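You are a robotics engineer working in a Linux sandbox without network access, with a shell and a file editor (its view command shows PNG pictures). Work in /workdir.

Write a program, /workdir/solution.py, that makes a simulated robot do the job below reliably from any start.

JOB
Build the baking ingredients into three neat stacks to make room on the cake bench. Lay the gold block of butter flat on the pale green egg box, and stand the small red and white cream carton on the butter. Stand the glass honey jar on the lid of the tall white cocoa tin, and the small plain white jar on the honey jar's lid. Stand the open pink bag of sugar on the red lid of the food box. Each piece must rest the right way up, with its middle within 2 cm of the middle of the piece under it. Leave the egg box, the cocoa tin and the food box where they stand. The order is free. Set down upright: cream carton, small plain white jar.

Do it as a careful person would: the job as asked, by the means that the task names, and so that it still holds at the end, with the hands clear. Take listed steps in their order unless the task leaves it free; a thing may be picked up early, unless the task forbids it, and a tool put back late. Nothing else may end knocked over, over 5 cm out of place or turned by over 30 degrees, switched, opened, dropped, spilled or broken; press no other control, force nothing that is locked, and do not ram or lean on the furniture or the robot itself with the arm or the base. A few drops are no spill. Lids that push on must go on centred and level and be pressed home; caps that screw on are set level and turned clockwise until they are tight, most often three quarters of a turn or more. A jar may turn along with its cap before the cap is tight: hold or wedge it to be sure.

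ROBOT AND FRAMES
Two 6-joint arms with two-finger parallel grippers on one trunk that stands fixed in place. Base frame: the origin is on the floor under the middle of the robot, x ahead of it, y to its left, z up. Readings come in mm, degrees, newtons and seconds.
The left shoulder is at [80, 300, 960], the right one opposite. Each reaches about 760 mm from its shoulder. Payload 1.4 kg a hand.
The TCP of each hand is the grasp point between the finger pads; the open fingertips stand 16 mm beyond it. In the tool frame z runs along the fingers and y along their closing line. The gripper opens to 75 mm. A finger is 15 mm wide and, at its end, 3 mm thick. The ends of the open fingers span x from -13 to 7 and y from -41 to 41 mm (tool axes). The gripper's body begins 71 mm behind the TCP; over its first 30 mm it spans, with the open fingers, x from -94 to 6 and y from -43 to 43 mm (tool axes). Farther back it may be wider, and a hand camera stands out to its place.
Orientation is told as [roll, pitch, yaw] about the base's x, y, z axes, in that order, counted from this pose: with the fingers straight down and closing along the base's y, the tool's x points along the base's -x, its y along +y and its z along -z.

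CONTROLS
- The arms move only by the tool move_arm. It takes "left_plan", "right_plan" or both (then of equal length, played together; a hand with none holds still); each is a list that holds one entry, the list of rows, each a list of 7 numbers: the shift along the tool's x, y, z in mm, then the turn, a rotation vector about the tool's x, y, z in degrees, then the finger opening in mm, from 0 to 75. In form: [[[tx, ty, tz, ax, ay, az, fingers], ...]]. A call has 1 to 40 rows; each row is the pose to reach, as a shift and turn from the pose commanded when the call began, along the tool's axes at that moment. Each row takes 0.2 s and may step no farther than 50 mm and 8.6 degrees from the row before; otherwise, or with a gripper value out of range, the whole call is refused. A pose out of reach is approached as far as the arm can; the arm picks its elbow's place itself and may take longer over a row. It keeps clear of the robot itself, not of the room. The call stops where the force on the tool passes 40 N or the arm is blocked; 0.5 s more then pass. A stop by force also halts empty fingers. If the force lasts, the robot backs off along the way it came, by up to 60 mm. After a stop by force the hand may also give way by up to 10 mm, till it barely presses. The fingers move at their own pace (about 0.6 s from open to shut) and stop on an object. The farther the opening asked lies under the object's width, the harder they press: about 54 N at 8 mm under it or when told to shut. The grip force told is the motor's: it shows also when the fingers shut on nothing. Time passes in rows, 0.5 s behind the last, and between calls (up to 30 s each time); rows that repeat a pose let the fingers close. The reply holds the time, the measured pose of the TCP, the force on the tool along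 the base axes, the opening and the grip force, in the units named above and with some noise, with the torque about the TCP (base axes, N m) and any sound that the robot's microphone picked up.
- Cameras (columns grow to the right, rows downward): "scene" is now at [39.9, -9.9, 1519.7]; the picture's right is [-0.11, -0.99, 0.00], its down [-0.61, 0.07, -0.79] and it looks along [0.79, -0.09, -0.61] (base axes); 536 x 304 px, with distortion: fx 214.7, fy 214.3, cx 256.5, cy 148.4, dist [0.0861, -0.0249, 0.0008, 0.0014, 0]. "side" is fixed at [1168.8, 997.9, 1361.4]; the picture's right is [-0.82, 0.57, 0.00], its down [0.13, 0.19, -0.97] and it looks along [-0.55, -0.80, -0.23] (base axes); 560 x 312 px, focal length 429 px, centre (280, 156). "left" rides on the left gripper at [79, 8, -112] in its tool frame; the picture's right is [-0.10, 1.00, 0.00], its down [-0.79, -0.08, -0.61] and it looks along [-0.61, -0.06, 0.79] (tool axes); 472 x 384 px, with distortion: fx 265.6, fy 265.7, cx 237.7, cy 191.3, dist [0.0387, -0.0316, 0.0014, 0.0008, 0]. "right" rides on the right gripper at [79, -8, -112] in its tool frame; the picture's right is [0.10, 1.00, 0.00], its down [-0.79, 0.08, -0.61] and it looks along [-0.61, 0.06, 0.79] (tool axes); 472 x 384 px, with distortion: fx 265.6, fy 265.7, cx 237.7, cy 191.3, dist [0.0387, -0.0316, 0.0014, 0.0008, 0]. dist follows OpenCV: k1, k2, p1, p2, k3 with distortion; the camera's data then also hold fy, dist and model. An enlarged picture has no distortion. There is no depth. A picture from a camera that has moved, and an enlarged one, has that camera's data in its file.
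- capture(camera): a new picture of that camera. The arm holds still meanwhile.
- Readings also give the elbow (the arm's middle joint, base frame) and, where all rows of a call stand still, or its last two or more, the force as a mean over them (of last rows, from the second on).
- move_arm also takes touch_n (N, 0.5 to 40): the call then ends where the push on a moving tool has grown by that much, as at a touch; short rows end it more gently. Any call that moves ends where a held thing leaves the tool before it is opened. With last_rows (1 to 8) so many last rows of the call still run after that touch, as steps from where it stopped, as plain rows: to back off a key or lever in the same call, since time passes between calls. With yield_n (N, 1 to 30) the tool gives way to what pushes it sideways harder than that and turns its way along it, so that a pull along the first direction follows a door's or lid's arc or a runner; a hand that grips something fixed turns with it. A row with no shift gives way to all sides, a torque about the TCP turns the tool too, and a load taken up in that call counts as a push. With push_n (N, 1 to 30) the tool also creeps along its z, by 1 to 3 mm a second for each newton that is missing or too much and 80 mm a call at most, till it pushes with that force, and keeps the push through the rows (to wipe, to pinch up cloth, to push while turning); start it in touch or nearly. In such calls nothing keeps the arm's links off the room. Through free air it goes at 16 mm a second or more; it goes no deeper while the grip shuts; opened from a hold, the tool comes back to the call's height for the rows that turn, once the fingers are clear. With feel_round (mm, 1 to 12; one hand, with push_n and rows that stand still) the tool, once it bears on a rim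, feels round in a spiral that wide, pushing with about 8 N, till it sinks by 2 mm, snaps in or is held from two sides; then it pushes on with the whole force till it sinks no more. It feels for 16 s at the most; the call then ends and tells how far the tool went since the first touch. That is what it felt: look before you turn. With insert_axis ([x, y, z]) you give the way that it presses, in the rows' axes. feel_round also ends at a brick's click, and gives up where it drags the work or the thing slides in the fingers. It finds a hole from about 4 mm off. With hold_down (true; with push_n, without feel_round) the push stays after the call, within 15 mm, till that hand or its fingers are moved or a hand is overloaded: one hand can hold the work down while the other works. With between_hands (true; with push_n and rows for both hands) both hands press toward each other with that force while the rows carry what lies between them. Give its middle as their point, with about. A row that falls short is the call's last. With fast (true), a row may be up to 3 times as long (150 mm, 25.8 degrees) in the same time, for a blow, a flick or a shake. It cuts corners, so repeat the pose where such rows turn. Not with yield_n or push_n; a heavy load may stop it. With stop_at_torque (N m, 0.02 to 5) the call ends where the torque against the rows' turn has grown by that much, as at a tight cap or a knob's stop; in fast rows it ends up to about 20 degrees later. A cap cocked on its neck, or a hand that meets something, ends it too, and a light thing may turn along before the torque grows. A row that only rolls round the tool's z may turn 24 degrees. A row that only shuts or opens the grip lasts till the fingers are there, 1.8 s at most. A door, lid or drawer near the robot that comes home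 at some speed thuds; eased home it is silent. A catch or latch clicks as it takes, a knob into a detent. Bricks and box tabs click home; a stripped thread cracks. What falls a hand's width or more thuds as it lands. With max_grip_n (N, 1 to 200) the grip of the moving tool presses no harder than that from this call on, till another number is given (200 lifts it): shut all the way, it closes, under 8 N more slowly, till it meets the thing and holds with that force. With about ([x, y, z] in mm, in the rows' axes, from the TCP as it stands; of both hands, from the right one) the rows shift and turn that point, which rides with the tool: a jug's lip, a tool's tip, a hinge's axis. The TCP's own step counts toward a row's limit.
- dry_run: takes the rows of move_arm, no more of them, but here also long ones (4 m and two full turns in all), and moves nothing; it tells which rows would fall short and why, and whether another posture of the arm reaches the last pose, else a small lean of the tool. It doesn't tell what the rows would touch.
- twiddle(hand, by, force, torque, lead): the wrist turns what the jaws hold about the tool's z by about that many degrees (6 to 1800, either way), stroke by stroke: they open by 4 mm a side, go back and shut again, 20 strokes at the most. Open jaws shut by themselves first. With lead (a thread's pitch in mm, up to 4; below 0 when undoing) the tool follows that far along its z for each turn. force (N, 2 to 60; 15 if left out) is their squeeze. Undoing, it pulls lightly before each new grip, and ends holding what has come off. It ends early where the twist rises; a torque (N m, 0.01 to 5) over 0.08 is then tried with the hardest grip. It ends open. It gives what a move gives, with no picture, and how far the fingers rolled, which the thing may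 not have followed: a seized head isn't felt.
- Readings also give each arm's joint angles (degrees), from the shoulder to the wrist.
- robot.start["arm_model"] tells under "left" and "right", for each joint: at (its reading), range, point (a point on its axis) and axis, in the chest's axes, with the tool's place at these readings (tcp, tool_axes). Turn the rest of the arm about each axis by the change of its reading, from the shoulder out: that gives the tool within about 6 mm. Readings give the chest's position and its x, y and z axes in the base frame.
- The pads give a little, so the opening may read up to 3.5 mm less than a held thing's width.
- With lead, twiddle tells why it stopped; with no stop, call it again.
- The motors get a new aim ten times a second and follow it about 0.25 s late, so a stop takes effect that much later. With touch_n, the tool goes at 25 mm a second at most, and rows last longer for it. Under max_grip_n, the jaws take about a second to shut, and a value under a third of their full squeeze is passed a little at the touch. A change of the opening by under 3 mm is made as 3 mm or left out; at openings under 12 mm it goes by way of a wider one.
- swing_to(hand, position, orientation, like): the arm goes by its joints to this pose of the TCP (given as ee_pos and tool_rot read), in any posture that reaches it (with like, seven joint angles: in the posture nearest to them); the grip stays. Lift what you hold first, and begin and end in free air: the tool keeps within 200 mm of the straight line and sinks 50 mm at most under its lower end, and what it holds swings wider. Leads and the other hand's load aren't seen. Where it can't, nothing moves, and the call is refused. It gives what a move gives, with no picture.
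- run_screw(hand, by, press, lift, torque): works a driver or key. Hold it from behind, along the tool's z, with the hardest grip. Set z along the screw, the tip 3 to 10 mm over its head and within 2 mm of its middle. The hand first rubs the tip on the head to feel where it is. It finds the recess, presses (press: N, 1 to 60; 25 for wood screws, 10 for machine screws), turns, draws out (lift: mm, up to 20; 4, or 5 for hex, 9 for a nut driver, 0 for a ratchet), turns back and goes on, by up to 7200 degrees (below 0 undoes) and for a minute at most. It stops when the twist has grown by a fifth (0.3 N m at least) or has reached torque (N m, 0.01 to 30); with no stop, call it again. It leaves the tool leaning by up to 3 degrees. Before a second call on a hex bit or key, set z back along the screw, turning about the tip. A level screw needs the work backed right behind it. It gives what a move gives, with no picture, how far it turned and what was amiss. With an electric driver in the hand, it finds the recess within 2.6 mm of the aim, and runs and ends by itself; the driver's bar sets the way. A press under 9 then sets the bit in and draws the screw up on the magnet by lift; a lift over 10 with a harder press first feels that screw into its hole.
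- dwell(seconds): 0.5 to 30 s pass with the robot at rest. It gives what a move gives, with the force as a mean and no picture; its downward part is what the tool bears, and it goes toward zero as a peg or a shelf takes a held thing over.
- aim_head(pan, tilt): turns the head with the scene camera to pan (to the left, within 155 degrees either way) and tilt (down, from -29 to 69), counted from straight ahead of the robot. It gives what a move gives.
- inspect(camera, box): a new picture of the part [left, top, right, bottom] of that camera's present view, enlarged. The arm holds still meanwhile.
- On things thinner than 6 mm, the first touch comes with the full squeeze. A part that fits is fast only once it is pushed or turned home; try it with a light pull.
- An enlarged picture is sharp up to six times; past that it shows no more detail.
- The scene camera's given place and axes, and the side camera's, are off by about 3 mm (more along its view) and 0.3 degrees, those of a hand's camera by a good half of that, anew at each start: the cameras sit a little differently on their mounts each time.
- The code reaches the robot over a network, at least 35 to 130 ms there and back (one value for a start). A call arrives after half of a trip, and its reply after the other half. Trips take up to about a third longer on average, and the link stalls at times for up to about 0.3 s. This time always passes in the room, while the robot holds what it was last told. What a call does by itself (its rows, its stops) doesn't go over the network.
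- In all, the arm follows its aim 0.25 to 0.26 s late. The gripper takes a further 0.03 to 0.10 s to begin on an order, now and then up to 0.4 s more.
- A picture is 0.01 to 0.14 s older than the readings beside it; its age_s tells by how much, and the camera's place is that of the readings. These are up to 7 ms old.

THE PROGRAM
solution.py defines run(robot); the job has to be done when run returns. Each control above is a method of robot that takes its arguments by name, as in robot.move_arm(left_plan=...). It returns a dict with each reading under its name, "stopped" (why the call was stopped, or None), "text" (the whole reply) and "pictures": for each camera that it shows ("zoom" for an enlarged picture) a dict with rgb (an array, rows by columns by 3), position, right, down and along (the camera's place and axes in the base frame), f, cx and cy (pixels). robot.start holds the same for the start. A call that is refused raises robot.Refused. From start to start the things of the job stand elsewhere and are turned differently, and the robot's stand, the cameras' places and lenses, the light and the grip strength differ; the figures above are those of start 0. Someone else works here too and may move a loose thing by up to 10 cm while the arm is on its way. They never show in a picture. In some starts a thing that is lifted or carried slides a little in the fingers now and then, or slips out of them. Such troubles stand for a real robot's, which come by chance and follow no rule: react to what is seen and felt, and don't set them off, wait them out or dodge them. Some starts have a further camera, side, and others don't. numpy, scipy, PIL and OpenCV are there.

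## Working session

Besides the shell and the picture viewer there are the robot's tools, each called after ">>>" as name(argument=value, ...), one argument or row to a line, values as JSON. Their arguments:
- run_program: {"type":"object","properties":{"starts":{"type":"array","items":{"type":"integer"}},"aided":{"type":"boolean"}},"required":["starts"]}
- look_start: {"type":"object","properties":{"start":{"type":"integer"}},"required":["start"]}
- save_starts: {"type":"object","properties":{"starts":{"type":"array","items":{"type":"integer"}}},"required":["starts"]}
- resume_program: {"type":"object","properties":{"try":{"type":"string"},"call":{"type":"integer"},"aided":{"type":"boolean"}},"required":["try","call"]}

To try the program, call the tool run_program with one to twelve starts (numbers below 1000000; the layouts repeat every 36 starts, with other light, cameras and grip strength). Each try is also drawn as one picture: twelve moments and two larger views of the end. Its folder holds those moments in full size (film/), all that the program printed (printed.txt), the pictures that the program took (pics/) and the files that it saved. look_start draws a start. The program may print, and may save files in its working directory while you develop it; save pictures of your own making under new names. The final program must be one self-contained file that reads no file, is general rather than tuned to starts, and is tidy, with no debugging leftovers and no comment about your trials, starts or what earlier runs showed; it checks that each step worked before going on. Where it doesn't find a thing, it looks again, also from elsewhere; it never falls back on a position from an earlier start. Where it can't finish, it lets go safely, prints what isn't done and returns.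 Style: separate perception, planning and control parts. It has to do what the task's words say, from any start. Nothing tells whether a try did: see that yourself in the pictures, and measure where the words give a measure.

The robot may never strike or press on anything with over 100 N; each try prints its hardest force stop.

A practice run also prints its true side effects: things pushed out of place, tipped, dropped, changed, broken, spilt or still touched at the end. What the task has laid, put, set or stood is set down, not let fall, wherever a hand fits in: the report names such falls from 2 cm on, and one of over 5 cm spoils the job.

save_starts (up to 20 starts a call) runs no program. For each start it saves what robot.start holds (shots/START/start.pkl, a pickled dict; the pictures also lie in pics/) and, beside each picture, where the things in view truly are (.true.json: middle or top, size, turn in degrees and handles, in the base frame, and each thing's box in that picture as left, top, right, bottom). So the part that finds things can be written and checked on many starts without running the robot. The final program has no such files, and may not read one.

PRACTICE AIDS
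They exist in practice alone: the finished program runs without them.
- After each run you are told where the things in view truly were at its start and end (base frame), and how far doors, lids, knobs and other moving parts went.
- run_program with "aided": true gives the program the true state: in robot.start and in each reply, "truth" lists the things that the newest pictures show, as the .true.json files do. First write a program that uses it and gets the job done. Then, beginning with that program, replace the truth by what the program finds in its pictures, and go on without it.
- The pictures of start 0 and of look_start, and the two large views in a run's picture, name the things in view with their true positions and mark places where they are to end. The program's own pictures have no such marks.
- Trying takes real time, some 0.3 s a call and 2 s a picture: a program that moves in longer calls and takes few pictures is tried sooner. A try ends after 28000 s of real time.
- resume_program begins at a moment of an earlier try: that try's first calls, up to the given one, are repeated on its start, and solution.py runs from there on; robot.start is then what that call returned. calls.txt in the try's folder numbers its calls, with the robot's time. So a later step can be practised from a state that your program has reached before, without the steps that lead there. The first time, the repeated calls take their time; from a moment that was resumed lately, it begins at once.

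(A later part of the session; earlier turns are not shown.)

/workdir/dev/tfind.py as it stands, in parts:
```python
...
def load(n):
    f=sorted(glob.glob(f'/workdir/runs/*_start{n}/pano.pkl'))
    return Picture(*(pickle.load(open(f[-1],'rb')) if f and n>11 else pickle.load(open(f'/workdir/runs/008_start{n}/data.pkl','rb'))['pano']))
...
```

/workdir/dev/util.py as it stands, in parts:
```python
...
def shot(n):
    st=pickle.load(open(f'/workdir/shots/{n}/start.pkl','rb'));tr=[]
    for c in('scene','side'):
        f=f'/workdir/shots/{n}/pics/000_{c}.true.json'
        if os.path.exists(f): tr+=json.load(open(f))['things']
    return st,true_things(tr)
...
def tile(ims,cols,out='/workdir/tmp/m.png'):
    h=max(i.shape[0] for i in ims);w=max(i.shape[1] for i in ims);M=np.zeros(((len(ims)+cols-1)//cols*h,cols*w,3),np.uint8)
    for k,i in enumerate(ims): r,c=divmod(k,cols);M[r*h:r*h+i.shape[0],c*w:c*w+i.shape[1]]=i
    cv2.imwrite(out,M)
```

```bash
cd /workdir; cat src/40_colour.py src/42_outline.py src/44_find.py
```

```text
# ======================================================================================
# Perception: colours
# ======================================================================================

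COLOURS = ("red", "gold", "pink", "green", "white", "plain", "amber", "print", "label", "shiny", "glass")
COUNTER_TINT = np.array([0.08, 0.0, -0.12])


def ramp(values, zero, one):
    return np.clip((values - zero) / (one - zero), 0, 1)


def roughness(image):
    """How much the image's slope varies in the calmest patch that each pixel is part of."""
    slopes = [cv2.Sobel(blur(image, 1.1), -1, *order, scale=1 / 8) for order in ((1, 0), (0, 1))]
    variance = sum(cv2.blur(slope * slope, (7, 7)) - cv2.blur(slope, (7, 7)) ** 2 for slope in slopes)
    return cv2.erode(np.sqrt(np.maximum(variance, 0)), cv2.getStructuringElement(cv2.MORPH_ELLIPSE, (13, 13)))


def colour_cast(picture):
    """A camera's gains for red, green and blue, judged by the counter."""
    pixels = picture.project(grid(np.arange(480, 760, 8), np.arange(-480, 420, 8), COUNTER_Z))
    seen = sample(picture.rgb, pixels)[picture.sees(pixels)] + 12.0
    if len(seen) < 200:
        return np.ones(3)
    return np.exp(np.median(np.log(seen / seen[:, 1:2]), axis=0) - COUNTER_TINT)


class View:
    """A picture, and how well each of its pixels suits each of the COLOURS."""

    def __init__(self, picture, cast=np.ones(3)):
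        self.picture = picture
        rgb = picture.rgb.astype(np.float32)
        self.tint = blur(cv2.cvtColor(rgb / 255, cv2.COLOR_RGB2Lab), 0.7) * np.float32([1, 1.5, 1.5])
        r, g, b = cv2.split(np.log((blur(rgb, 0.8) + 12) / np.float32(cast)))
        warm, cool = r - g, b - g
        lit = ramp(np.maximum(r, g), np.log(55), np.log(95))
        red = ramp(warm, 0.35, 0.55) * ramp(cool, -0.55, -0.35)
        gold = ramp(-cool - 1.8 * warm, 0.08, 0.25)
        orange = ramp(warm, 0.25, 0.4) * ramp(cool, -0.35, -0.55)
        pink = ramp(warm, 0.1, 0.2) * ramp(cool, -0.02, 0.06) * ramp(warm, 0.8, 0.6)
        green = ramp(warm, 0.01, -0.04) * ramp(cool, 0.04, -0.01) * ramp(cool, -0.35, -0.25) * lit
        white = ramp(np.abs(warm), 0.13, 0.05) * ramp(np.abs(cool), 0.16, 0.06) * ramp(g, np.log(90), np.log(150))
        plain = white * ramp(roughness(b), 0.0045, 0.002)
        amber = ramp(warm, 0.25, 0.42) * ramp(cool, -0.55, -0.35)
        mixed = ((white, red), (white * (1 - green), orange), (gold, plain), (white, np.maximum(amber, orange)))
        layers = [red, gold, pink, green, white, plain, amber] + [np.maximum(*pair) for pair in mixed]
        self.colours = np.stack([np.uint8(255 * layer) for layer in layers], -1)

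    def suits(self, pixels, colours):
        """How well each pixel suits its colour, from 0 to 1."""
        rows, columns = self.picture.valid.shape
        column, row = np.moveaxis((pixels + 0.5).astype(int), -1, 0)
        return self.colours[np.clip(row, 0, rows - 1), np.clip(column, 0, columns - 1), colours] / np.float32(255)


# ======================================================================================
# Perception: fitting a thing's outline to pictures
# ======================================================================================

class Surface:
    """A kind's surface as bands of small faces."""

    def __init__(self, kind):
        rings = [np.pad(outline_points(*ring[1:4]), ((0, 0), (0, 1)), constant_values=ring[0]) for ring in kind.rings]
        self.corners = np.array([rings[0] * Z] + rings + [rings[-1] * Z])
        self.along = np.roll(self.corners, -1, axis=1) - self.corners
        self.middles = self.corners + self.along / 2
        self.centres = (self.middles[:-1] + self.middles[1:]) / 2
        self.areas = np.cross(self.along[:-1] + self.along[1:], np.diff(self.middles, axis=0)) / 2
        self.colours = [None] + [ring[4] for ring in kind.rings]
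        self.label = kind.label
        self.swatches = [self._swatch(band) for band, colour in enumerate(self.colours)
                         if colour and length(self.areas[band]).sum() > 700]

    def _swatch(self, band, count=21):
        """Points spread evenly over a band, the area that each stands for, and their colour."""
        sizes = np.cumsum(length(self.areas[band]))
        faces = np.searchsorted(sizes, sizes[-1] * (np.arange(count) + 0.5) / count)
        on_top = band == len(self.colours) - 1
        shares = np.resize([0.1, 0.28, 0.6] if on_top else [0.2, 0.5, 0.8], count)[:, None]
        points = self.middles[band, faces] * (1 - shares) + self.middles[band + 1, faces] * shares
        colour = self.colours[band]
        if on_top:
            colour = "label" if self.label else "shiny" if colour == "gold" else colour
        return points, unit(self.areas[band, faces]) * sizes[-1] / count, COLOURS.index(colour)

    def edges(self, eye):
        """Pieces of the edges that face an eye: middle, span, a point inside, the colour inside."""
        facing = np.sum(self.areas * (eye - self.centres), axis=-1) > 0
        pieces = []
        for band, colour in enumerate(self.colours):
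            if colour is None:
                continue
            for ring, other in ((band, band - 1), (band + 1, band + 1)):
                if other == len(self.colours):
                    continue
                stands_out = self.colours[other] != colour and colour not in ("print", "glass")
                for j in np.flatnonzero(facing[band] & (stands_out | ~facing[other])):
                    pieces.append((self.middles[ring, j], self.along[ring, j], self.centres[band, j], colour))
            for j in np.flatnonzero(facing[band] != np.roll(facing[band], 1)):
                foot, span = self.corners[band, j], self.corners[band + 1, j] - self.corners[band, j]
                count = int(length(span) / 7)
                for point in foot + span * (np.arange(count)[:, None] + 0.5) / max(count, 1):
                    pieces.append((point, span / count, point * Z, colour))
        if self.label and facing[-1].all():
            rim = np.pad(outline_points(*self.label, 0.1, 10, 2), ((0, 0), (0, 1)), constant_values=self.corners[-1, 0, 2])
            for a, b in zip(rim, np.roll(rim, -1, axis=0)):
                pieces.append(((a + b) / 2, b - a, a * Z, "label"))
        pieces = [piece for piece in pieces if length(piece[1]) > 1]
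        middles, spans, insides, colours = zip(*pieces)
        return np.array(middles), np.array(spans), np.array(insides), np.array([COLOURS.index(c) for c in colours])


SURFACES = {kind: Surface(kind) for kind in KINDS}


def hidden(points, eye, things):
    """Which points lie behind one of the things."""
    steps = np.r_[2:20:2, 20:330:8][:, None, None]
    sight = points + unit(eye - points) * np.minimum(steps, length(eye - points)[:, None])
    result = np.zeros(len(points), bool)
    for thing in things:
        result |= thing.contains(sight, 0.7).any(axis=0)
    return result


def edge_profiles(thing, view, others, reach):
    """The thing's visible edge points, and how well each shift across the edge suits the picture."""
    picture = view.picture
    middles, spans, insides, colours = SURFACES[thing.kind].edges(thing.local(picture.eye))
    points, ends, insides = (carry(thing.pose, p) for p in (middles, middles + spans / 2, insides))
    pixels = picture.project(points)
    half = picture.project(ends) - pixels
    outward = unit(half[:, ::-1] * [1, -1])
    outward *= np.sign(np.sum(outward * (pixels - picture.project(insides)), axis=-1))[:, None]
    scale = picture.focal / length(thing.pose[:3, 3] + Z * thing.kind.height / 2 - picture.eye)
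    keep = picture.sees(pixels) & (length(half) < 100) & ~hidden(points, picture.eye, [thing] + others)

    step = max(0.5, 0.35 * scale)
    shifts = step * np.arange(-int(reach * scale / step) - 8, int(reach * scale / step) + 9)
    lines = (pixels[keep, None, None] + outward[keep, None, None] * shifts[:, None, None]
             + half[keep, None, None] * np.array([-0.6, 0, 0.6])[:, None])
    tint = sample(view.tint, lines).mean(axis=2)
    contrast = length(np.roll(tint, -2, axis=1) - np.roll(tint, 2, axis=1))
    own = view.suits(lines, colours[keep, None, None]).mean(axis=2)
    inner, outer = (sum(np.roll(own, way * n, axis=1) for n in (3, 5)) / 2 for way in (1, -1))
    profiles = contrast / (contrast + 25) * (0.25 + 0.25 * inner + np.clip(inner - outer, 0, 1))
    profiles *= picture.sees(lines[:, :, 1])
    profiles[:, :5] = profiles[:, -5:] = 0
    return points[keep], outward[keep] / step, profiles.astype(np.float32), 2 * length(half[keep]) / scale, step / scale


def fit_outline(thing, views, others, motions, spans, pivot=None):
    """Move a thing by up to `spans` of each motion to where its edges suit the views best.

    Gives the moved thing, the mean match of its edges, and their visible length.
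    """
    motions, spans = np.array(motions, float), np.array(spans, float)
    trials = np.array(list(itertools.product(np.linspace(-1, 1, 13), repeat=len(spans))))
    quality = seen = 0.0
    for shrink in (1, 3.5, 12):
        centre = thing.pose[:3, 3] if pivot is None else pivot
        moves = trials * spans / shrink
        reach = 1.6 * spans.max() / shrink + 1
        scores, seen = np.zeros(len(moves)), 0.0
        for view in views:
            points, outward, profiles, weights, resolution = edge_profiles(thing, view, others, reach)
            if len(points) == 0:
                continue
            moved = points + motions[:, None, :3] + np.cross(np.radians(motions[:, None, 3:]), points - centre)
            rates = np.sum((view.picture.project(moved) - view.picture.project(points)) * outward, axis=-1)
            slack = int(spans.max() / shrink / 12 / resolution)
            profiles = cv2.dilate(profiles, np.ones((1, 2 * slack + 1)))
            columns = moves @ rates + profiles.shape[1] // 2
            scores += sample(profiles, np.stack([columns, np.broadcast_to(np.arange(len(points)), columns.shape)], -1)) @ weights
            seen += weights.sum()
        if seen == 0:
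            return thing, 0.0, 0.0
        best = np.argmax(scores / seen - 1e-3 * length(trials))
        thing = Thing(thing.kind, frame(centre) @ nudge(moves[best] @ motions) @ frame(-centre) @ thing.pose)
        quality = scores[best] / seen
    return thing, quality, seen


def fit_standing(thing, views, others, span):
    """Fit place and turn of a thing that stands on its foot."""
    count = 3 if thing.kind.symmetry else 2
    return fit_outline(thing, views, others, np.eye(6)[[0, 1, 5]][:count], [span] * count)


# ======================================================================================
# Perception: finding the things
# ======================================================================================

def colour_match(kind, poses, view):
    """For many poses of a kind, how well the picture shows its colours there and not round about."""
    picture = view.picture
    eyes = carry(np.linalg.inv(poses), picture.eye[None])
    total = weights = 1e-6
    for points, areas, colour in SURFACES[kind].swatches:
        pixels = picture.project(carry(poses, points))
        shown = np.maximum(np.sum(unit(eyes - points) * areas, axis=-1), 0)
        suits = np.where(picture.sees(pixels), view.suits(pixels, colour), 0.15)
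        match = np.sum(suits * shown, axis=-1) / (shown.sum(axis=-1) + 1e-6)
        weight = np.sqrt(shown.sum(axis=-1))
        total, weights = total + weight * np.log(0.1 + 0.9 * match), weights + weight
    around = np.pad(outline_points(*kind.footprint + 9, 3, 3), ((0, 0), (0, 1)), constant_values=kind.height)
    spill = view.suits(picture.project(carry(poses, around)), COLOURS.index(kind.rings[-1][4])).mean(axis=-1)
    return np.exp(total / weights) * (1 - 0.7 * spill)


def likely_places(kind, places, view, count):
    """The best-coloured poses of a kind standing at the places, well apart."""
    period = kind.symmetry or 1
    rough = np.max([colour_match(kind, frame(places, turn(Z, yaw)), view) for yaw in np.arange(0, period, 60)], axis=0)
    places = places[np.argsort(-rough)[:300]]
    poses = frame(places[:, None], turn(Z, np.arange(0, period, 10))).reshape(-1, 4, 4)
    scores = colour_match(kind, poses, view)
    result = []
    least = max(0.15, 0.55 * scores.max(initial=0))
    while len(result) < count and scores.max(initial=0) > least:
        best = poses[np.argmax(scores)]
        result.append(Thing(kind, best))
        scores[length(poses[:, :3, 3] - best[:3, 3]) < 22] = 0
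    return result


def belief(thing, views, others, span=9):
    """The thing fitted to the views, and how much its edges and colours speak for it."""
    thing, edges, _ = fit_standing(thing, views, others, span)
    colours = max(colour_match(thing.kind, thing.pose[None], view)[0] for view in views)
    return thing, edges * colours


def find(kind, places, views, others, count=5):
    """The likeliest pose of a kind at one of the places, and the belief in it."""
    for other in others:
        places = places[other.distance(places + Z * 15) > kind.footprint[1] - 12]
    found = [belief(guess, views, others) for view in views for guess in likely_places(kind, places, view, count)]
    found.sort(key=lambda pair: -pair[1])
    if kind.symmetry:
        found += [belief(Thing(kind, thing.pose @ frame(np.zeros(3), turn(Z, yaw))), views, others)
                  for thing, _ in found[:2] for yaw in (-30, -15, 15, 30, 45)]
    if not found:
        return None, 0.0
    return belief(max(found, key=lambda pair: pair[1])[0], views, others, 5)


def find_edge(picture):
    """The counter's front edge as x = a + b * y: the line along which its tan colour begins."""
    xs, ys = np.arange(250.0, 620), np.arange(-520.0, 420, 4)
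    r, _, b = cv2.split(np.log(picture.from_above(blur(picture.rgb.astype(np.float32), 1.0), grid(xs, ys, COUNTER_Z)) + 25))
    rise = np.clip(cv2.Sobel(blur(r - b, 2.5), -1, 0, 1, scale=1 / 8), -0.03, 0.03)
    lines = grid(xs, np.linspace(-0.15, 0.15, 61), 0).reshape(-1, 3)
    rows = lines[:, :1] + lines[:, 1:2] * ys - xs[0]
    support = sample(rise, np.stack([np.broadcast_to(np.arange(len(ys)), rows.shape), rows], -1)).mean(axis=1)
    x, slope, _ = lines[np.argmax(support)]
    front_face = COUNTER_THICKNESS * max(x - picture.eye[0], 0) / (picture.eye[2] - COUNTER_Z)
    return np.array([x + front_face, slope])
```

```bash
cd /workdir; cat src/50_calib.py src/55_eyes.py src/60_planning.py src/70_control.py src/80_job.py
```

```text
# ======================================================================================
# Perception: where the hands truly are, from the grain of the counter
# ======================================================================================

class Grain:
    """The counter's speckled top as the scene camera sees it, to place the hand cameras by."""

    STEP, PATCH = 1.25, 16
    POINTS = grid(np.arange(330, 1000, STEP), np.arange(-720, 560, STEP), COUNTER_Z)

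    def __init__(self, picture):
        self.map, _ = self._from_above(picture)

    def _from_above(self, picture):
        grey, seen = (picture.from_above(image.astype(np.float32), self.POINTS)
                      for image in (cv2.cvtColor(picture.rgb, cv2.COLOR_RGB2GRAY), picture.valid))
        seen = (seen > 0.99).astype(np.float32)
        fine, coarse = (blur(grey * seen, sigma) / np.maximum(blur(seen, sigma), 1e-3) for sigma in (1.0, 5.5))
        return np.clip(fine - coarse, -25, 25) * seen, seen > 0

    def match(self, picture, search):
        """Specks of the counter that the picture shows too, and its lines of sight to them."""
        view, seen = self._from_above(picture)
        half, reach = self.PATCH, int(search / self.STEP)
        usable = cv2.erode(seen.astype(np.uint8), np.ones((2 * half + 1,) * 2), borderValue=0) > 0
        near = length(self.POINTS[::half, ::half] - picture.eye) < 2.8 * (picture.eye[2] - COUNTER_Z)
        here, there = [], []
        for i, j in np.argwhere(usable[::half, ::half] & near) * half:
            top, left = max(i - half - reach, 0), max(j - half - reach, 0)
            score = cv2.matchTemplate(self.map[top:i + half + reach + 1, left:j + half + reach + 1],
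                                      view[i - half:i + half + 1, j - half:j + half + 1], cv2.TM_CCOEFF_NORMED)
            row, column = np.unravel_index(np.argmax(score), score.shape)
            if score[row, column] > 0.45 and 0 < row < score.shape[0] - 1 and 0 < column < score.shape[1] - 1:
                fraction = [peak_offset(score[row - 1:row + 2, column]), peak_offset(score[row, column - 1:column + 2])]
                here.append(self.POINTS[i, j])
                there.append(self.POINTS[top + row + half, left + column + half] + self.STEP * np.r_[fraction, 0])
        if len(here) < 12:
            return np.zeros((2, 0, 3))
        here, there = np.array(here), np.array(there)
        _, agree = cv2.findHomography(here[:, :2], there[:, :2], cv2.RANSAC, 1.2 + search / 50)
        agree = np.zeros(len(here), bool) if agree is None else agree.ravel() > 0
        return there[agree], picture.rays(picture.project(here[agree]))


def peak_offset(three):
    return 0.5 * (three[0] - three[2]) / min(three[0] - 2 * three[1] + three[2], -1e-6)


@dataclass
class Sighting:
    """A hand camera's picture, placed as the motors read it."""

    picture: Picture
    joints: np.ndarray
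    play: np.ndarray

    def true_pose(self, model):
        return model.correction(self.joints, self.play) @ self.picture.pose @ model.camera_seat

    def true_picture(self, model):
        return replace(self.picture, pose=self.true_pose(model))


class Calibration:
    """Fits the errors of one arm so that its camera agrees with the scene camera on the counter."""

    ENOUGH_SPECKS = 25
    ROUGHNESS = np.array([0.5, 0.5, 0.5, 0.1, 0.1, 0.1])  # of a single pose about the model

    def __init__(self, kinematics, grain):
        self.kinematics, self.grain = kinematics, grain
        self.errors = np.zeros(len(ArmModel.SPREAD))
        self.fixes = []

    @property
    def model(self):
        return ArmModel(self.kinematics, self.errors)

    def add(self, sighting):
        """Take in a picture of the counter, if the camera can be placed by it."""
        picture = sighting.true_picture(self.model)
        for search in (25, 5) if self.fixes else (65, 15, 5):
            specks, rays = self.grain.match(picture, search)
            if len(specks) < self.ENOUGH_SPECKS:
                return
            pose, covariance = self._place_camera(picture, specks, rays)
            picture = replace(picture, pose=pose)
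        whitener = np.linalg.inv(np.linalg.cholesky(4 * covariance + np.diag(self.ROUGHNESS ** 2)))
        self.fixes.append((sighting, np.linalg.inv(pose), whitener))
        self.errors = least_squares(self._misfits, self.errors, x_scale=ArmModel.SPREAD, loss="soft_l1",
                                    f_scale=3, max_nfev=10, xtol=2e-3).x

    @staticmethod
    def _place_camera(picture, specks, rays):
        def misfits(six):
            local = carry(np.linalg.inv(picture.pose @ nudge(six)), specks)
            return np.r_[picture.focal * (local[:, :2] / local[:, 2:] - rays[:, :2]).ravel(), six / 30]

        fit = least_squares(misfits, np.zeros(6), loss="soft_l1", f_scale=0.4, max_nfev=20)
        return picture.pose @ nudge(fit.x), np.linalg.inv(fit.jac.T @ fit.jac) * np.mean(fit.fun ** 2)

    def _misfits(self, errors):
        model = ArmModel(self.kinematics, errors)
        return np.concatenate([errors / ArmModel.SPREAD]
                              + [whitener @ six_of(to_fix @ sighting.true_pose(model))
                                 for sighting, to_fix, whitener in self.fixes])


# ======================================================================================
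# Perception: the cameras
# ======================================================================================

WORK_AREA = np.concatenate([grid(np.arange(340, 901, 20), np.arange(-620, 501, 20), COUNTER_Z).reshape(-1, 3),
                            grid(np.arange(380, 801, 20), np.arange(-460, 461, 20), COUNTER_Z + 140).reshape(-1, 3)])


class RoomCamera:
    """A camera that stays where it is, and enlarges what it is asked to show."""

    DETAIL = 0.9  # mm a pixel

    def __init__(self, robot, name):
        self.robot, self.name = robot, name
        data = robot.start["pictures"][name]
        self.overview = Picture.of(data)
        self.distortion = data.get("dist", (0.0, 0.0))[:2]
        self.seat = np.eye(4)

    def show(self, points):
        """One enlarged picture that holds the points, or None if they are out of view."""
        overview = self.overview
        size = np.array(overview.valid.shape[::-1])
        pixels = overview.project(points)
        spread = np.minimum(np.sum(overview.rays(pixels)[:, :2] ** 2, axis=-1, keepdims=True), 2.5)
        pixels += (pixels - overview.centre) * spread * (self.distortion[0] + self.distortion[1] * spread)
        pixels = pixels[np.all((pixels > 0) & (pixels < size), axis=-1)]
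        if len(pixels) == 0:
            return None
        zoom = np.clip(length(points.mean(axis=0) - overview.eye) / overview.focal / self.DETAIL, 1, 6)
        low, high = np.maximum(pixels.min(0) - 3, 0), np.minimum(pixels.max(0) + 3, size)
        shapes = size / zoom, size[::-1] / zoom, np.full(2, np.sqrt(size.prod()) / zoom)
        box = np.minimum(min(shapes, key=lambda shape: np.ceil((high - low) / shape / 0.9).prod()), size)
        counts = np.ceil(np.maximum(high - low - box, 0) / box / 0.88).astype(int) + 1
        steps = [np.linspace(a, b, n) if n > 1 else [(a + b) / 2] for a, b, n in zip(low, high - box, counts)]
        corners = np.clip(list(itertools.product(*steps)), 0, size - box)
        nearest = np.argmin(np.abs((pixels[:, None] - corners - box / 2) / box).max(axis=-1), axis=1)
        tiles = []
        for corner in corners[np.unique(nearest)]:
            reply = self.robot.inspect(camera=self.name, box=[int(round(n)) for n in (*corner, *(corner + box))])
            tiles.append(Picture.of(reply["pictures"]["zoom"]))
        picture = stitch(tiles)
        return replace(picture, pose=picture.pose @ self.seat)


# ======================================================================================
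# Planning
# ======================================================================================

WIDE_OPEN = 75.0


def stance_distance(a, b):
    return np.maximum(length(b[..., :3] - a[..., :3]), 5.5 * length(b[..., 3:] - a[..., 3:]))


def on_side(side, stances):
    """Stances of the left hand, mirrored for the right one."""
    return np.array(stances, float) * np.array([1, SIDES[side]])[[0, 1, 0, 1, 0, 1]]


PARKED = (130, 520, 1030, 60, 10, 0)
SIGHTING_STANCES = ((270, 280, 1070, 25, 50, 90), (260, 180, 1250, -30, 65, 90), (490, 200, 1170, -40, 70, 90),
                    (380, 250, 1130, -10, 30, 0), (520, 170, 1145, -45, 52, -90), (480, 280, 1200, 15, 45, -70),
                    (440, 380, 1210, 0, 75, -95))


# ======================================================================================
# Control
# ======================================================================================

def pose_gap(wanted, found):
    """Shift and turn from one pose to another, along the base's axes."""
    return six_of(frame(wanted[:3, 3] - found[:3, 3], wanted[:3, :3] @ found[:3, :3].T))


def small_steps(poses):
    """The poses after the first, with more put between them where a step is too long for a row."""
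    result = []
    for before, after in zip(poses, poses[1:]):
        step = six_of(np.linalg.inv(before) @ after)
        count = int(max(length(step[:3]) / 48, length(step[3:]) / 8.3)) + 1
        result += [before @ nudge(step * i / count) for i in range(1, count + 1)]
    return np.array(result)


class Hand:
    """Drives one soft arm to true stances: it commands the pose ahead by the lag that it reads."""

    FREE, LADEN, CAREFUL = 42.0, 24.0, 10.0  # paces, mm a row
    MOST_LAG = np.array([20, 20, 35, 9, 9, 9])

    def __init__(self, robot, side):
        start = robot.start
        chest = frame(start["chest position"], np.array(start["chest axes"]).T)
        self.robot, self.side = robot, side
        self.model = ArmModel(Kinematics(start["arm_model"][side], chest))
        self._read(start)
        self.command = self.read_pose
        self.stance = np.r_[self.read_pose[:3, 3], 0, 0, 0]
        self.lag = np.zeros(6)
        self.fingers = WIDE_OPEN

    def _read(self, reply):
        rotation = Rotation.from_euler("xyz", reply[f"{self.side}_tool_rot"], degrees=True).as_matrix()
        self.read_pose = frame(reply[f"{self.side}_ee_pos"], rotation @ FINGERS_DOWN)
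        self.joints = np.array(reply[f"{self.side}_joint angles"])[self.model.kinematics.used]
        self.opening = reply[f"{self.side}_opening"]

    @property
    def pose(self):
        """Where the tool truly is."""
        return self.model.correction(self.joints) @ self.read_pose

    @property
    def error(self):
        return pose_gap(stance_frames(self.stance), self.pose)

    def _commands(self, stances):
        poses = self.model.kinematics.forward(self.model.solve(stance_frames(stances))[0])
        return frame(poses[:, :3, 3] + self.lag[:3], nudge(self.lag)[:3, :3] @ poses[:, :3, :3])

    def _play(self, poses, **options):
        """Send poses as rows; gives the reason if the robot stopped."""
        poses = small_steps([self.command, *poses])
        for first in range(0, len(poses), 40):
            part = poses[first:first + 40]
            rows = [[*row, self.fingers] for row in six_of(np.linalg.inv(self.command) @ part).round(3).tolist()]
            reply = self.robot.move_arm(**{f"{self.side}_plan": [rows]}, **options)
            self._read(reply)
            if reply["stopped"]:
                self.command = self.read_pose
                return reply["stopped"]
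            self.command = part[-1]
        return None

    def go(self, waypoints, pace):
        """Move through stances, easing in and out of each."""
        legs = []
        for start, end in zip([self.stance, *waypoints], np.array(waypoints, float)):
            count = int(1.5 * stance_distance(start, end) / pace) + 1
            share = np.arange(1, count + 1)[:, None] / count
            legs.append(start + (end - start) * share * share * (3 - 2 * share))
        stances = np.concatenate(legs + [legs[-1][-1:]])
        stopped = self._play(self._commands(stances))
        if stopped:
            self.stance = stances[np.argmin(length(stances[:, :3] - self.pose[:3, 3]))]
            self.lag = np.zeros(6)
            raise Trouble(f"the {self.side} arm stopped: {stopped}")
        self.stance = stances[-1]

    def settle(self, tolerance=1.2):
        """Take out what sag and friction leave; gives the distance that remains."""
        for _ in range(6):
            error = self.error
            if length(error[:3]) < tolerance and length(error[3:]) < 0.6 * tolerance:
                break
            self.lag = np.clip(self.lag + error, -self.MOST_LAG, self.MOST_LAG)
            self.go([self.stance], self.CAREFUL)
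        return length(self.error[:3])

    def set_fingers(self, opening, **options):
        self.fingers = opening
        self._play([self.command] * 3, **options)

    def wait(self):
        self._read(self.robot.dwell(seconds=0.5))


# ======================================================================================
# The job
# ======================================================================================

class Job:
    def __init__(self, robot):
        self.robot = robot
        self.hands = {side: Hand(robot, side) for side in SIDES}
        self.scene = RoomCamera(robot, "scene")

    def hand_picture(self, hand):
        return Picture.of(self.robot.capture(camera=hand.side)["pictures"][hand.side])

    def clear_the_view(self):
        for side, hand in self.hands.items():
            back = hand.stance - [60, 0, 0, 0, 0, 0]
            hand.go([back, back + [0, 0, 100, 0, 0, 0], on_side(side, PARKED)], Hand.FREE)

    def calibrate(self, panorama):
        calibration = Calibration({side: hand.model.kinematics for side, hand in self.hands.items()}, panorama)
        for side, hand in self.hands.items():
            for stance in on_side(side, SIGHTING_STANCES):
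                hand.go([stance], Hand.FREE)
                hand.wait()
                calibration.add(Sighting(side, hand.joints, self.hand_picture(hand)))
                hand.model = calibration.arm_model(side)
            hand.go([on_side(side, PARKED)], Hand.FREE)
        calibration.polish()
        for side, hand in self.hands.items():
            hand.model = calibration.arm_model(side)
        self.scene.seat = calibration.scene_seat
        return calibration
```

```bash
cd /workdir; cat solution.py dev/util.py dev/xlib.py dev/build.py dev/mock.py dev/tfind.py dev/tcal.py; ls runs; df -h . | tail -1
```

```text
import sys,pickle,time,json; sys.path.insert(0,'/workdir/dev')
from core import *
from xlib import watchdog
np.set_printoptions(linewidth=200,suppress=True,precision=2)
def run(robot):
    sys.stdout=open('log.txt','w',buffering=1);watchdog(1500)
    job=Job(robot);job.clear_the_view()
    pano=job.scene.show(WORK_AREA);P=lambda p:(p.rgb,p.pose,p.focal,p.centre,p.valid)
    rec=[];h=job.hands['right'];K=h.model.kinematics;rng=np.random.default_rng(5)
    def snap(tag,prev):
        h.wait();rec.append(dict(tag=tag,q=h.joints,prev=prev,read=h.read_pose,cmd=h.command,pic=P(job.hand_picture(h))))
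    base=np.array([480,-330,1140,-15,38,0.]);h.go([base],h.FREE);q0=h.model.solve(stance_frames(base))[0]
    for j,amp in((0,1),(4,2),(5,2),(1,1),(3,2)):
        for d in(-3,-.5,0,.5,0,-.4,-.8,-1.2,-1.8,-1.2,-.8,-.4,0) if j==0 else (-3,0,1.5,0,-1,-2):
            prev=h.joints;h._play([K.forward(q0+np.eye(6)[j]*d*amp)]*2);snap(('step',j,d*amp),prev)
    n=0
    for attempt in range(400):
        if n>=26: break
        lean=rng.uniform(30,88);s=np.array([rng.uniform(270,640),-rng.uniform(200,520),rng.uniform(1140,1240),rng.uniform(-35,35),lean,(rng.choice([-1,1])*rng.uniform(65,105) if lean>50 else rng.uniform(-70,70))])
        via=s+rng.uniform(-1,1,6)*[35,35,15,8,6,8]
        path=np.r_[np.linspace(h.stance,via,15),np.linspace(via,s,4)];F=stance_frames(path)
        if h.model.solve(F)[1].min()<15 or carry(F,np.array([[85,0,-120.],[-90,75,-65],[-90,-75,-65],[0,41,16],[0,-41,16]]))[...,2].min()<1090: continue
        look=F[-1,:3,:3]@[-.25,0,.97]
        if look[2]>-.25 and lean<50 or F[-1,1,0]<0 and lean>50: continue
        h.go([via],h.FREE);prev=h.joints;h.go([s],h.FREE);snap(('rand',n),prev);n+=1
    pickle.dump(dict(pano=P(pano),rec=rec),open('data.pkl','wb'));print(n)
import sys,pickle,time,json,glob,os; sys.path.insert(0,'/workdir/dev')
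import build; build.build()
from core import *
np.set_printoptions(linewidth=200,suppress=True,precision=2)
NAMES={'butter pack':BUTTER,'egg box':EGG_BOX,'light cream carton':CARTON,'honey jar':HONEY_JAR,'small jar':SMALL_JAR,'bag of sugar':SUGAR,'cocoa tin':COCOA_TIN,'food box':FOOD_BOX}
def true_things(truth):
    out={}
    for o in truth:
        if o['name'] in NAMES:
            k=NAMES[o['name']];out[k]=Thing.standing(k,o['centre'][:2],o['yaw'],o['foot_top_z'][0])
        if o['name']=='lid' and o['size'][0]>160 and FOOD_BOX not in out: out[FOOD_BOX]=Thing.standing(FOOD_BOX,o['centre'][:2],o['yaw'])
        if o['name']=='jar lid' and SMALL_JAR not in out: out[SMALL_JAR]=Thing.standing(SMALL_JAR,o['centre'][:2],o['yaw'],o['foot_top_z'][1]-70)
    return out
def shot(n):
    st=pickle.load(open(f'/workdir/shots/{n}/start.pkl','rb'));tr=[]
    for c in('scene','side'):
        f=f'/workdir/shots/{n}/pics/000_{c}.true.json'
        if os.path.exists(f): tr+=json.load(open(f))['things']
    return st,true_things(tr)
def draw(pic,things,scale=1,col=(0,255,0),im=None):
    if im is None: im=cv2.resize(pic.rgb[...,::-1],None,fx=scale,fy=scale,interpolation=cv2.INTER_CUBIC)
    for t in things:
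        m,s,_,_=SURFACES[t.kind].edges(t.local(pic.eye));P=carry(t.pose,m);k=~hidden(P,pic.eye,list(things))
        for a,b in zip(pic.project(carry(t.pose,m-s/3))[k],pic.project(carry(t.pose,m+s/3))[k]):
            if max(abs(a).max(),abs(b).max())<5000: cv2.line(im,tuple(np.round(((a+.5)*scale-.5)*16).astype(int).tolist()),tuple(np.round(((b+.5)*scale-.5)*16).astype(int).tolist()),col,1,cv2.LINE_AA,4)
    return im
def tile(ims,cols,out='/workdir/tmp/m.png'):
    h=max(i.shape[0] for i in ims);w=max(i.shape[1] for i in ims);M=np.zeros(((len(ims)+cols-1)//cols*h,cols*w,3),np.uint8)
    for k,i in enumerate(ims): r,c=divmod(k,cols);M[r*h:r*h+i.shape[0],c*w:c*w+i.shape[1]]=i
    cv2.imwrite(out,M)
import sys, os, time, pickle
import numpy as np
from kin import *
LOG=[]
def strip(r):
    return {k:v for k,v in r.items() if k not in('text',)}
class Arm:
    def __init__(s,robot,side):
        s.robot=robot;s.side=side
        s.kin=Kin(robot.start['arm_model'][side],np.array(robot.start['chest position']))
        s.read(robot.start); s.cp,s.cR=s.p.copy(),s.R.copy(); s.open=75
    def read(s,r):
        s.p=np.array(r[s.side+'_ee_pos']);s.R=rot_from_reading(r[s.side+'_tool_rot'])
        s.q=np.delete(np.array(r[s.side+'_joint angles']),2);s.f=np.array(r[s.side+'_wrist_force']);s.last=r
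    def rows(s,way,step=40,ang=7,hold=2):
        rows=[];p0,R0_=s.cp,s.cR
        for p,R in way:
            p=np.array(p,float);rv=Rot.from_matrix(R0_.T@R).as_rotvec()
            n=int(max(1,np.ceil(np.linalg.norm(p-p0)/step),np.ceil(np.degrees(np.linalg.norm(rv))/ang)))
            for i in range(1,n+1):
                pi=p0+(p-p0)*i/n;Ri=R0_@Rot.from_rotvec(rv*i/n).as_matrix()
                rows.append([float(x) for x in np.r_[s.cR.T@(pi-s.cp),np.degrees(Rot.from_matrix(s.cR.T@Ri).as_rotvec()),s.open]])
            p0,R0_=p,R
        return rows+[rows[-1]]*hold,p0,R0_
    def go(s,*way,step=40,ang=7,hold=2,**kw):
        rows,p,R=s.rows(way,step,ang,hold)
        r=s.robot.move_arm(**{s.side+'_plan':[rows]},**kw);s.cp,s.cR=p,R;s.read(r)
        for k in r:
            if 'reach' in k or 'short' in k: print('   ',k,r[k])
        if r['stopped']: print('   stopped',r['stopped'])
        return r
    def show(s,tag=''):
        print(tag,s.side,'cmd',np.round(s.cp,1),'err',np.round(s.p-s.cp,1),'rot',np.round(np.degrees(Rot.from_matrix(s.R@s.cR.T).as_rotvec()),1),'q',s.q,'f',s.f,'open',s.last[s.side+'_opening'],s.last[s.side+'_grasp_force'])
def go2(a,wa,b,wb,**kw):
    ra,pa,Ra=a.rows(wa);rb,pb,Rb=b.rows(wb);n=max(len(ra),len(rb))
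    ra+= [ra[-1]]*(n-len(ra));rb+=[rb[-1]]*(n-len(rb))
    r=a.robot.move_arm(**{a.side+'_plan':[ra],b.side+'_plan':[rb]},**kw)
    a.cp,a.cR,b.cp,b.cR=pa,Ra,pb,Rb;a.read(r);b.read(r)
    for k in r:
        if 'reach' in k or 'short' in k: print('   ',k,r[k])
    if r['stopped']: print('   stopped',r['stopped'])
    return r
def project(pic,P):
    P=np.atleast_2d(P)-pic['position'];z=P@pic['along'];x=P@pic['right']/z;y=P@pic['down']/z
    if 'dist' in pic:
        k1,k2,p1,p2,k3=pic['dist'];r2=x*x+y*y;g=1+k1*r2+k2*r2*r2+k3*r2**3
        x,y=x*g+2*p1*x*y+p2*(r2+2*x*x),y*g+p1*(r2+2*y*y)+2*p2*x*y
    return np.c_[pic['f']*x+pic['cx'],pic.get('fy',pic['f'])*y+pic['cy']]
def zoom(robot,cam,pic,P,half):
    P=np.array(P,float)
    uv=project(pic,P+half*np.array([[1,0,0],[-1,0,0],[0,1,0],[0,-1,0],[0,0,1],[0,0,-1]]))
    h,w=pic['rgb'].shape[:2]
    b=[max(0,uv[:,0].min()),max(0,uv[:,1].min()),min(w,uv[:,0].max()),min(h,uv[:,1].max())]
    if b[2]-b[0]<8 or b[3]-b[1]<8: return None
    return robot.inspect(camera=cam,box=[int(round(x)) for x in b])['pictures']['zoom']
def watchdog(seconds):
    import threading, faulthandler
    def bark():
        faulthandler.dump_traceback(open('watchdog.txt','w')); sys.stdout.flush(); os._exit(3)
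    t=threading.Timer(seconds,bark);t.daemon=True;t.start()
import glob
def text(): return ''.join(open(f).read() for f in sorted(glob.glob('/workdir/src/[0-9]*.py')))
def build():
    t=text(); open('/workdir/dev/core.py','w').write(t); return t
if __name__=='__main__': build()
import sys,os; sys.path.insert(0,'/workdir/dev'); sys.path.insert(0,'/workdir')
from xlib import *
class Mock:
    class Refused(Exception): pass
    def __init__(s,n):
        s.start=pickle.load(open(f'/workdir/shots/{n}/start.pkl','rb'));s.r=dict(s.start,stopped=None);s.t=0;s.n=0
        s.k={a:Kin(s.start['arm_model'][a],np.array(s.start['chest position'])) for a in('left','right')}
        s.c={a:(np.array(s.r[a+'_ee_pos']),rot_from_reading(s.r[a+'_tool_rot'])) for a in s.k}
        s.q={a:s.k[a].at for a in s.k}
    def move_arm(s,**kw):
        s.n+=1
        for a in s.k:
            if a+'_plan' in kw:
                rows=kw[a+'_plan'][0];assert len(rows)<=40,len(rows);p0,R0_=s.c[a];s.t+=.2*len(rows)
                for row in rows:
                    p=p0+R0_@row[:3];R=R0_@Rot.from_rotvec(np.radians(row[3:6])).as_matrix()
                    s.q[a],e=s.k[a].ik(p,R,s.q[a])
                    if e>2: print('mock short',a,p.round(),e,file=sys.stderr)
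                s.c[a]=(p,R);s.r[a+'_ee_pos']=list(p);s.r[a+'_tool_rot']=list(reading_from_rot(R));s.r[a+'_joint angles']=list(np.insert(s.q[a],2,0))
        return dict(s.r)
    def capture(s,camera): s.n+=1; return {'pictures':{camera:s.start['pictures'][camera]}}
    def inspect(s,camera,box): s.n+=1; return {'pictures':{'zoom':s.start['pictures'][camera]}}
    def dwell(s,seconds): return dict(s.r)
if __name__=='__main__':
    import solution; os.chdir('/workdir/tmp'); m=Mock(int(sys.argv[1])); t=time.time(); solution.run(m); print('mock done',m.n,m.t,time.time()-t,file=sys.stderr)
from util import *
def load(n):
    f=sorted(glob.glob(f'/workdir/runs/*_start{n}/pano.pkl'))
    return Picture(*(pickle.load(open(f[-1],'rb')) if f and n>11 else pickle.load(open(f'/workdir/runs/008_start{n}/data.pkl','rb'))['pano']))
if __name__=='__main__':
  for n in map(int,sys.argv[1:]):
    st,T=shot(n);p=load(n);t=time.time();V=View(p,colour_cast(p));e=find_edge(p);B=Bench(e)
    places=grid(np.arange(340,860,8.),np.arange(-520,500,8.),COUNTER_Z).reshape(-1,3);places=places[B.depth(places)>10]
    line=f'{n:2d} e{e[0]-T[FOOD_BOX].xy[0]:.0f} {e[1]:.3f}';off=[]
    for k in KINDS:
        f,b=find(k,places,[V],B.others())
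        far=places[length(places[:,:2]-T[k].xy)>45];f2,b2=find(k,far,[V],B.others(),3)
        if f is None: line+=f' | {k.name[:4]} NONE';continue
        B=B.with_thing(f);off.append(f.xy-T[k].xy)
        line+=f' | {k.name[:4]} {b:.2f}/{b2:.2f} {length(off[-1]-off[0]):.1f}'+(f' {wrap(f.yaw-T[k].yaw,k.symmetry):.0f}d' if k.symmetry else '')
    print(line,'%.0fs'%(time.time()-t),flush=True)
from util import *
D=pickle.load(open('/workdir/tmp/play.pkl','rb'));S=pickle.load(open('/workdir/tmp/scene_true.pkl','rb'))
ST=[PARKED,(270, 280, 1070, 25, 50, 90), (260, 180, 1250, -30, 65, 90), (490, 200, 1170, -40, 70, 90),(380, 250, 1130, -10, 30, 0), (520, 170, 1145, -45, 52, -90), (480, 280, 1200, 15, 45, -70),(440, 380, 1210, 0, 75, -95)]
def calibrate(n,side,skip=(),aligned=False):
    d=pickle.load(open(f'/workdir/runs/008_start{n}/data.pkl','rb'));st,T=shot(n)
    K=Kinematics(st['arm_model'][side],frame(st['chest position'],np.array(st['chest axes']).T))
    pano=Picture(*d['pano'])
    if aligned: pano.pose=pano.pose@nudge(S[n])
    cal=Calibration(K,Grain(pano));sg=[s for s in d['sight'] if s[0]==side];ss=on_side(side,ST);out=[]
    for i,(_,q,p) in enumerate(sg):
        a,b=ss[i],ss[i+1];qs=cal.model.solve(stance_frames(np.array([b+(a-b)*.06,b])))[0]
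        s=Sighting(Picture(*p),q,np.clip(qs[0]-qs[1],-ArmModel.PLAY,ArmModel.PLAY));out.append(s)
        if i not in skip: cal.add(s)
    return cal,out
if __name__=='__main__':
  for skip in((),(1,),(1,6)):
    for n,O in D.items():
        t=time.time();cal,_=calibrate(n,'right',skip,True);M=cal.model;E=[]
        for o in O:
            if o['tag'][0]=='rand' and o['sd'][2]<1:
                s=Sighting(Picture(None,o['read'],0,0,0),o['q'],np.clip(o['prev']-o['q'],-M.PLAY,M.PLAY));tcp=np.linalg.inv(o['read'])@o['tool']
                E.append(pose_gap(o['true']@tcp,s.true_pose(M)@tcp))
        print(skip,n,len(cal.fixes),np.mean(E,0),np.std(E,0),'%.1fs'%(time.time()-t))
003_start0
004_start5
004_start8
005_start5
005_start8
006_start5
006_start8
007_start21
008_start0
008_start1
008_start10
008_start11
008_start2
008_start3
008_start4
008_start5
008_start6
008_start7
008_start8
008_start9
009_start10
009_start4
009_start8
/dev/vda        252G  2.4G   79G   3% /
```

View /workdir/start0/pics/000_scene.png

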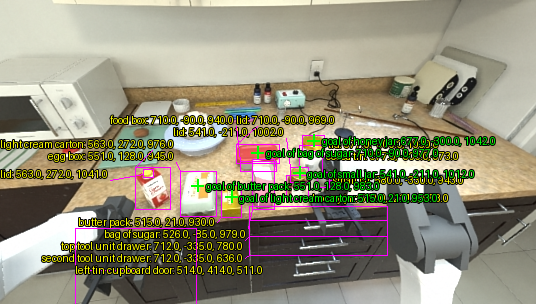

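```bash
cd /workdir/dev; cat > /tmp/v.py <<'E'
import sys; sys.path.insert(0,'/workdir/dev')
from tfind import *
ims=[]
for n in (4,9):
    p=load(n); print(p.rgb.shape,p.eye); im=p.rgb[...,::-1]; s=1000/im.shape[1]; ims.append(cv2.resize(im,None,fx=s,fy=s,interpolation=cv2.INTER_AREA))
tile(ims,1)
for n in range(24):
    st,T=shot(n); print(n,' '.join(f'{k.name[:4]}({t.xy[0]:.0f},{t.xy[1]:.0f}'+(f',{t.yaw:.0f})' if k.symmetry else ')') for k,t in T.items()), np.round(st['pictures']['scene']['position']))
E
timeout 200 python3 /tmp/v.py
```

```text
(985, 1390, 3) [ 129.3 -149.6 1877.6]
(1048, 1249, 3) [ 641.  -208.9 1925.9]
0 butt(515,21,0) egg (551,128,0) crea(563,272,133) hone(541,-211) smal(580,-330) bag (526,-85,0) food(710,-90,-90) coco(677,-300) [  40.  -10. 1520.]
1 butt(494,47,0) egg (538,161,-176) crea(452,273,-109) hone(424,-159) smal(480,-280) bag (442,-57,0) food(610,-40,-90) coco(573,-355) [ 267. -240. 1978.]
2 butt(494,49,0) egg (630,174,-82) crea(465,150,-44) hone(454,-152) smal(530,-330) bag (551,-85,0) food(660,-90,-90) coco(615,-240) [ 568. -301. 1921.]
3 butt(472,62,0) egg (585,187,-91) crea(477,161,-39) hone(492,-154) smal(530,-280) bag (479,-25,0) food(660,-40,-90) coco(614,-197) [  32.  -17. 1507.]
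4 butt(414,31,0) egg (593,184,88) crea(469,164,1) hone(472,-175) smal(480,-280) bag (494,-73,0) food(610,-40,-90) coco(574,-221) [ 129. -150. 1878.]
5 butt(505,24,0) egg (635,135,-81) crea(518,219,123) hone(534,-218) smal(530,-330) bag (527,-98,0) food(660,-90,-90) coco(652,-257) [ 410.  -64. 1978.]
6 butt(513,207,0) egg (670,284,-109) crea(509,289,-90) hone(519,-114) smal(580,-230) bag (595,-16,0) food(710,10,-90) coco(684,-135) [  38.    2. 1515.]
7 butt(421,38,0) egg (590,164,-101) crea(413,140,-122) hone(408,-165) smal(480,-280) bag (444,-71,0) food(610,-40,-90) coco(596,-232) [ 446. -329. 1870.]
8 butt(467,22,0) egg (620,160,-90) crea(503,256,-19) hone(481,-178) smal(530,-280) bag (507,-56,0) food(660,-40,-90) coco(643,-266) [ 195.  -14. 1918.]
9 butt(530,142,0) egg (677,257,-92) crea(530,268,139) hone(560,-130) bag (597,-46,0) food(710,10,-90) smal(580,-230) coco(680,-214) [ 641. -209. 1926.]
10 butt(470,99,0) egg (632,228,81) crea(497,281,48) hone(538,-148) smal(530,-230) bag (527,-64,0) food(660,10,-90) coco(665,-167) [ 140.  -26. 1898.]
11 butt(568,35,0) egg (639,284,-47) crea(521,133,-106) hone(548,-163) smal(580,-280) bag (555,-49,0) food(710,-40,-90) coco(677,-337) [ 484.  -88. 1998.]
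12 butt(422,48,0) egg (592,102,97) crea(452,212,-174) hone(411,-228) smal(480,-330) bag (478,-60,0) food(610,-90,-90) coco(585,-361) [ -14. -189. 2250.]
13 butt(524,-29,0) egg (612,148,178) crea(474,155,21) hone(530,-212) smal(530,-330) bag (481,-119,0) food(660,-90,-90) coco(664,-299) [ 225.  100. 1935.]
14 butt(470,124,0) egg (605,292,-63) crea(465,230,130) hone(519,-114) smal(530,-230) bag (500,21,0) food(660,10,-90) coco(648,-163) [ 335.  -56. 1972.]
15 butt(595,48,0) egg (643,297,113) crea(508,264,44) hone(584,-140) smal(580,-230) bag (513,-50,0) food(710,10,-90) coco(693,-197) [  32.   27. 1511.]
16 butt(553,75,0) egg (683,279,157) crea(539,253,178) hone(586,-129) smal(580,-280) bag (530,-32,0) food(710,-40,-90) coco(695,-274) [ 165.  169. 2258.]
17 butt(480,108,0) egg (619,218,95) crea(467,208,121) hone(533,-180) smal(530,-280) bag (520,-85,0) food(660,-40,-90) coco(650,-228) [ 185. -199. 1882.]
18 butt(554,-12,0) egg (561,116,167) crea(524,271,-10) hone(560,-230) smal(580,-330) bag (549,-151,0) food(710,-90,-90) coco(685,-320) [  41.   -1. 1522.]
19 butt(572,161,0) egg (619,283,-174) crea(461,291,-110) hone(527,-114) smal(530,-230) bag (501,10,0) food(660,10,-90) coco(669,-152) [ 323.  257. 2291.]
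20 butt(601,-57,0) egg (699,139,103) crea(533,209,-92) hone(571,-247) smal(580,-330) bag (572,-142,0) food(710,-90,-90) coco(694,-358) [  39.  -16. 1519.]
21 butt(646,143,0) egg (651,324,-173) crea(509,373,-77) hone(576,-137) smal(580,-230) bag (568,18,0) food(710,10,-90) coco(681,-311) [ 382. -296. 1927.]
22 butt(532,153,0) egg (680,331,164) crea(546,332,-172) hone(505,-139) smal(580,-230) bag (582,-18,0) food(710,10,-90) coco(707,-171) [ 252.  -25. 1938.]
23 butt(515,76,0) egg (592,243,52) crea(451,171,-108) hone(530,-156) smal(530,-280) bag (487,-39,0) food(660,-40,-90) coco(617,-331) [ 166. -212. 1902.]
```

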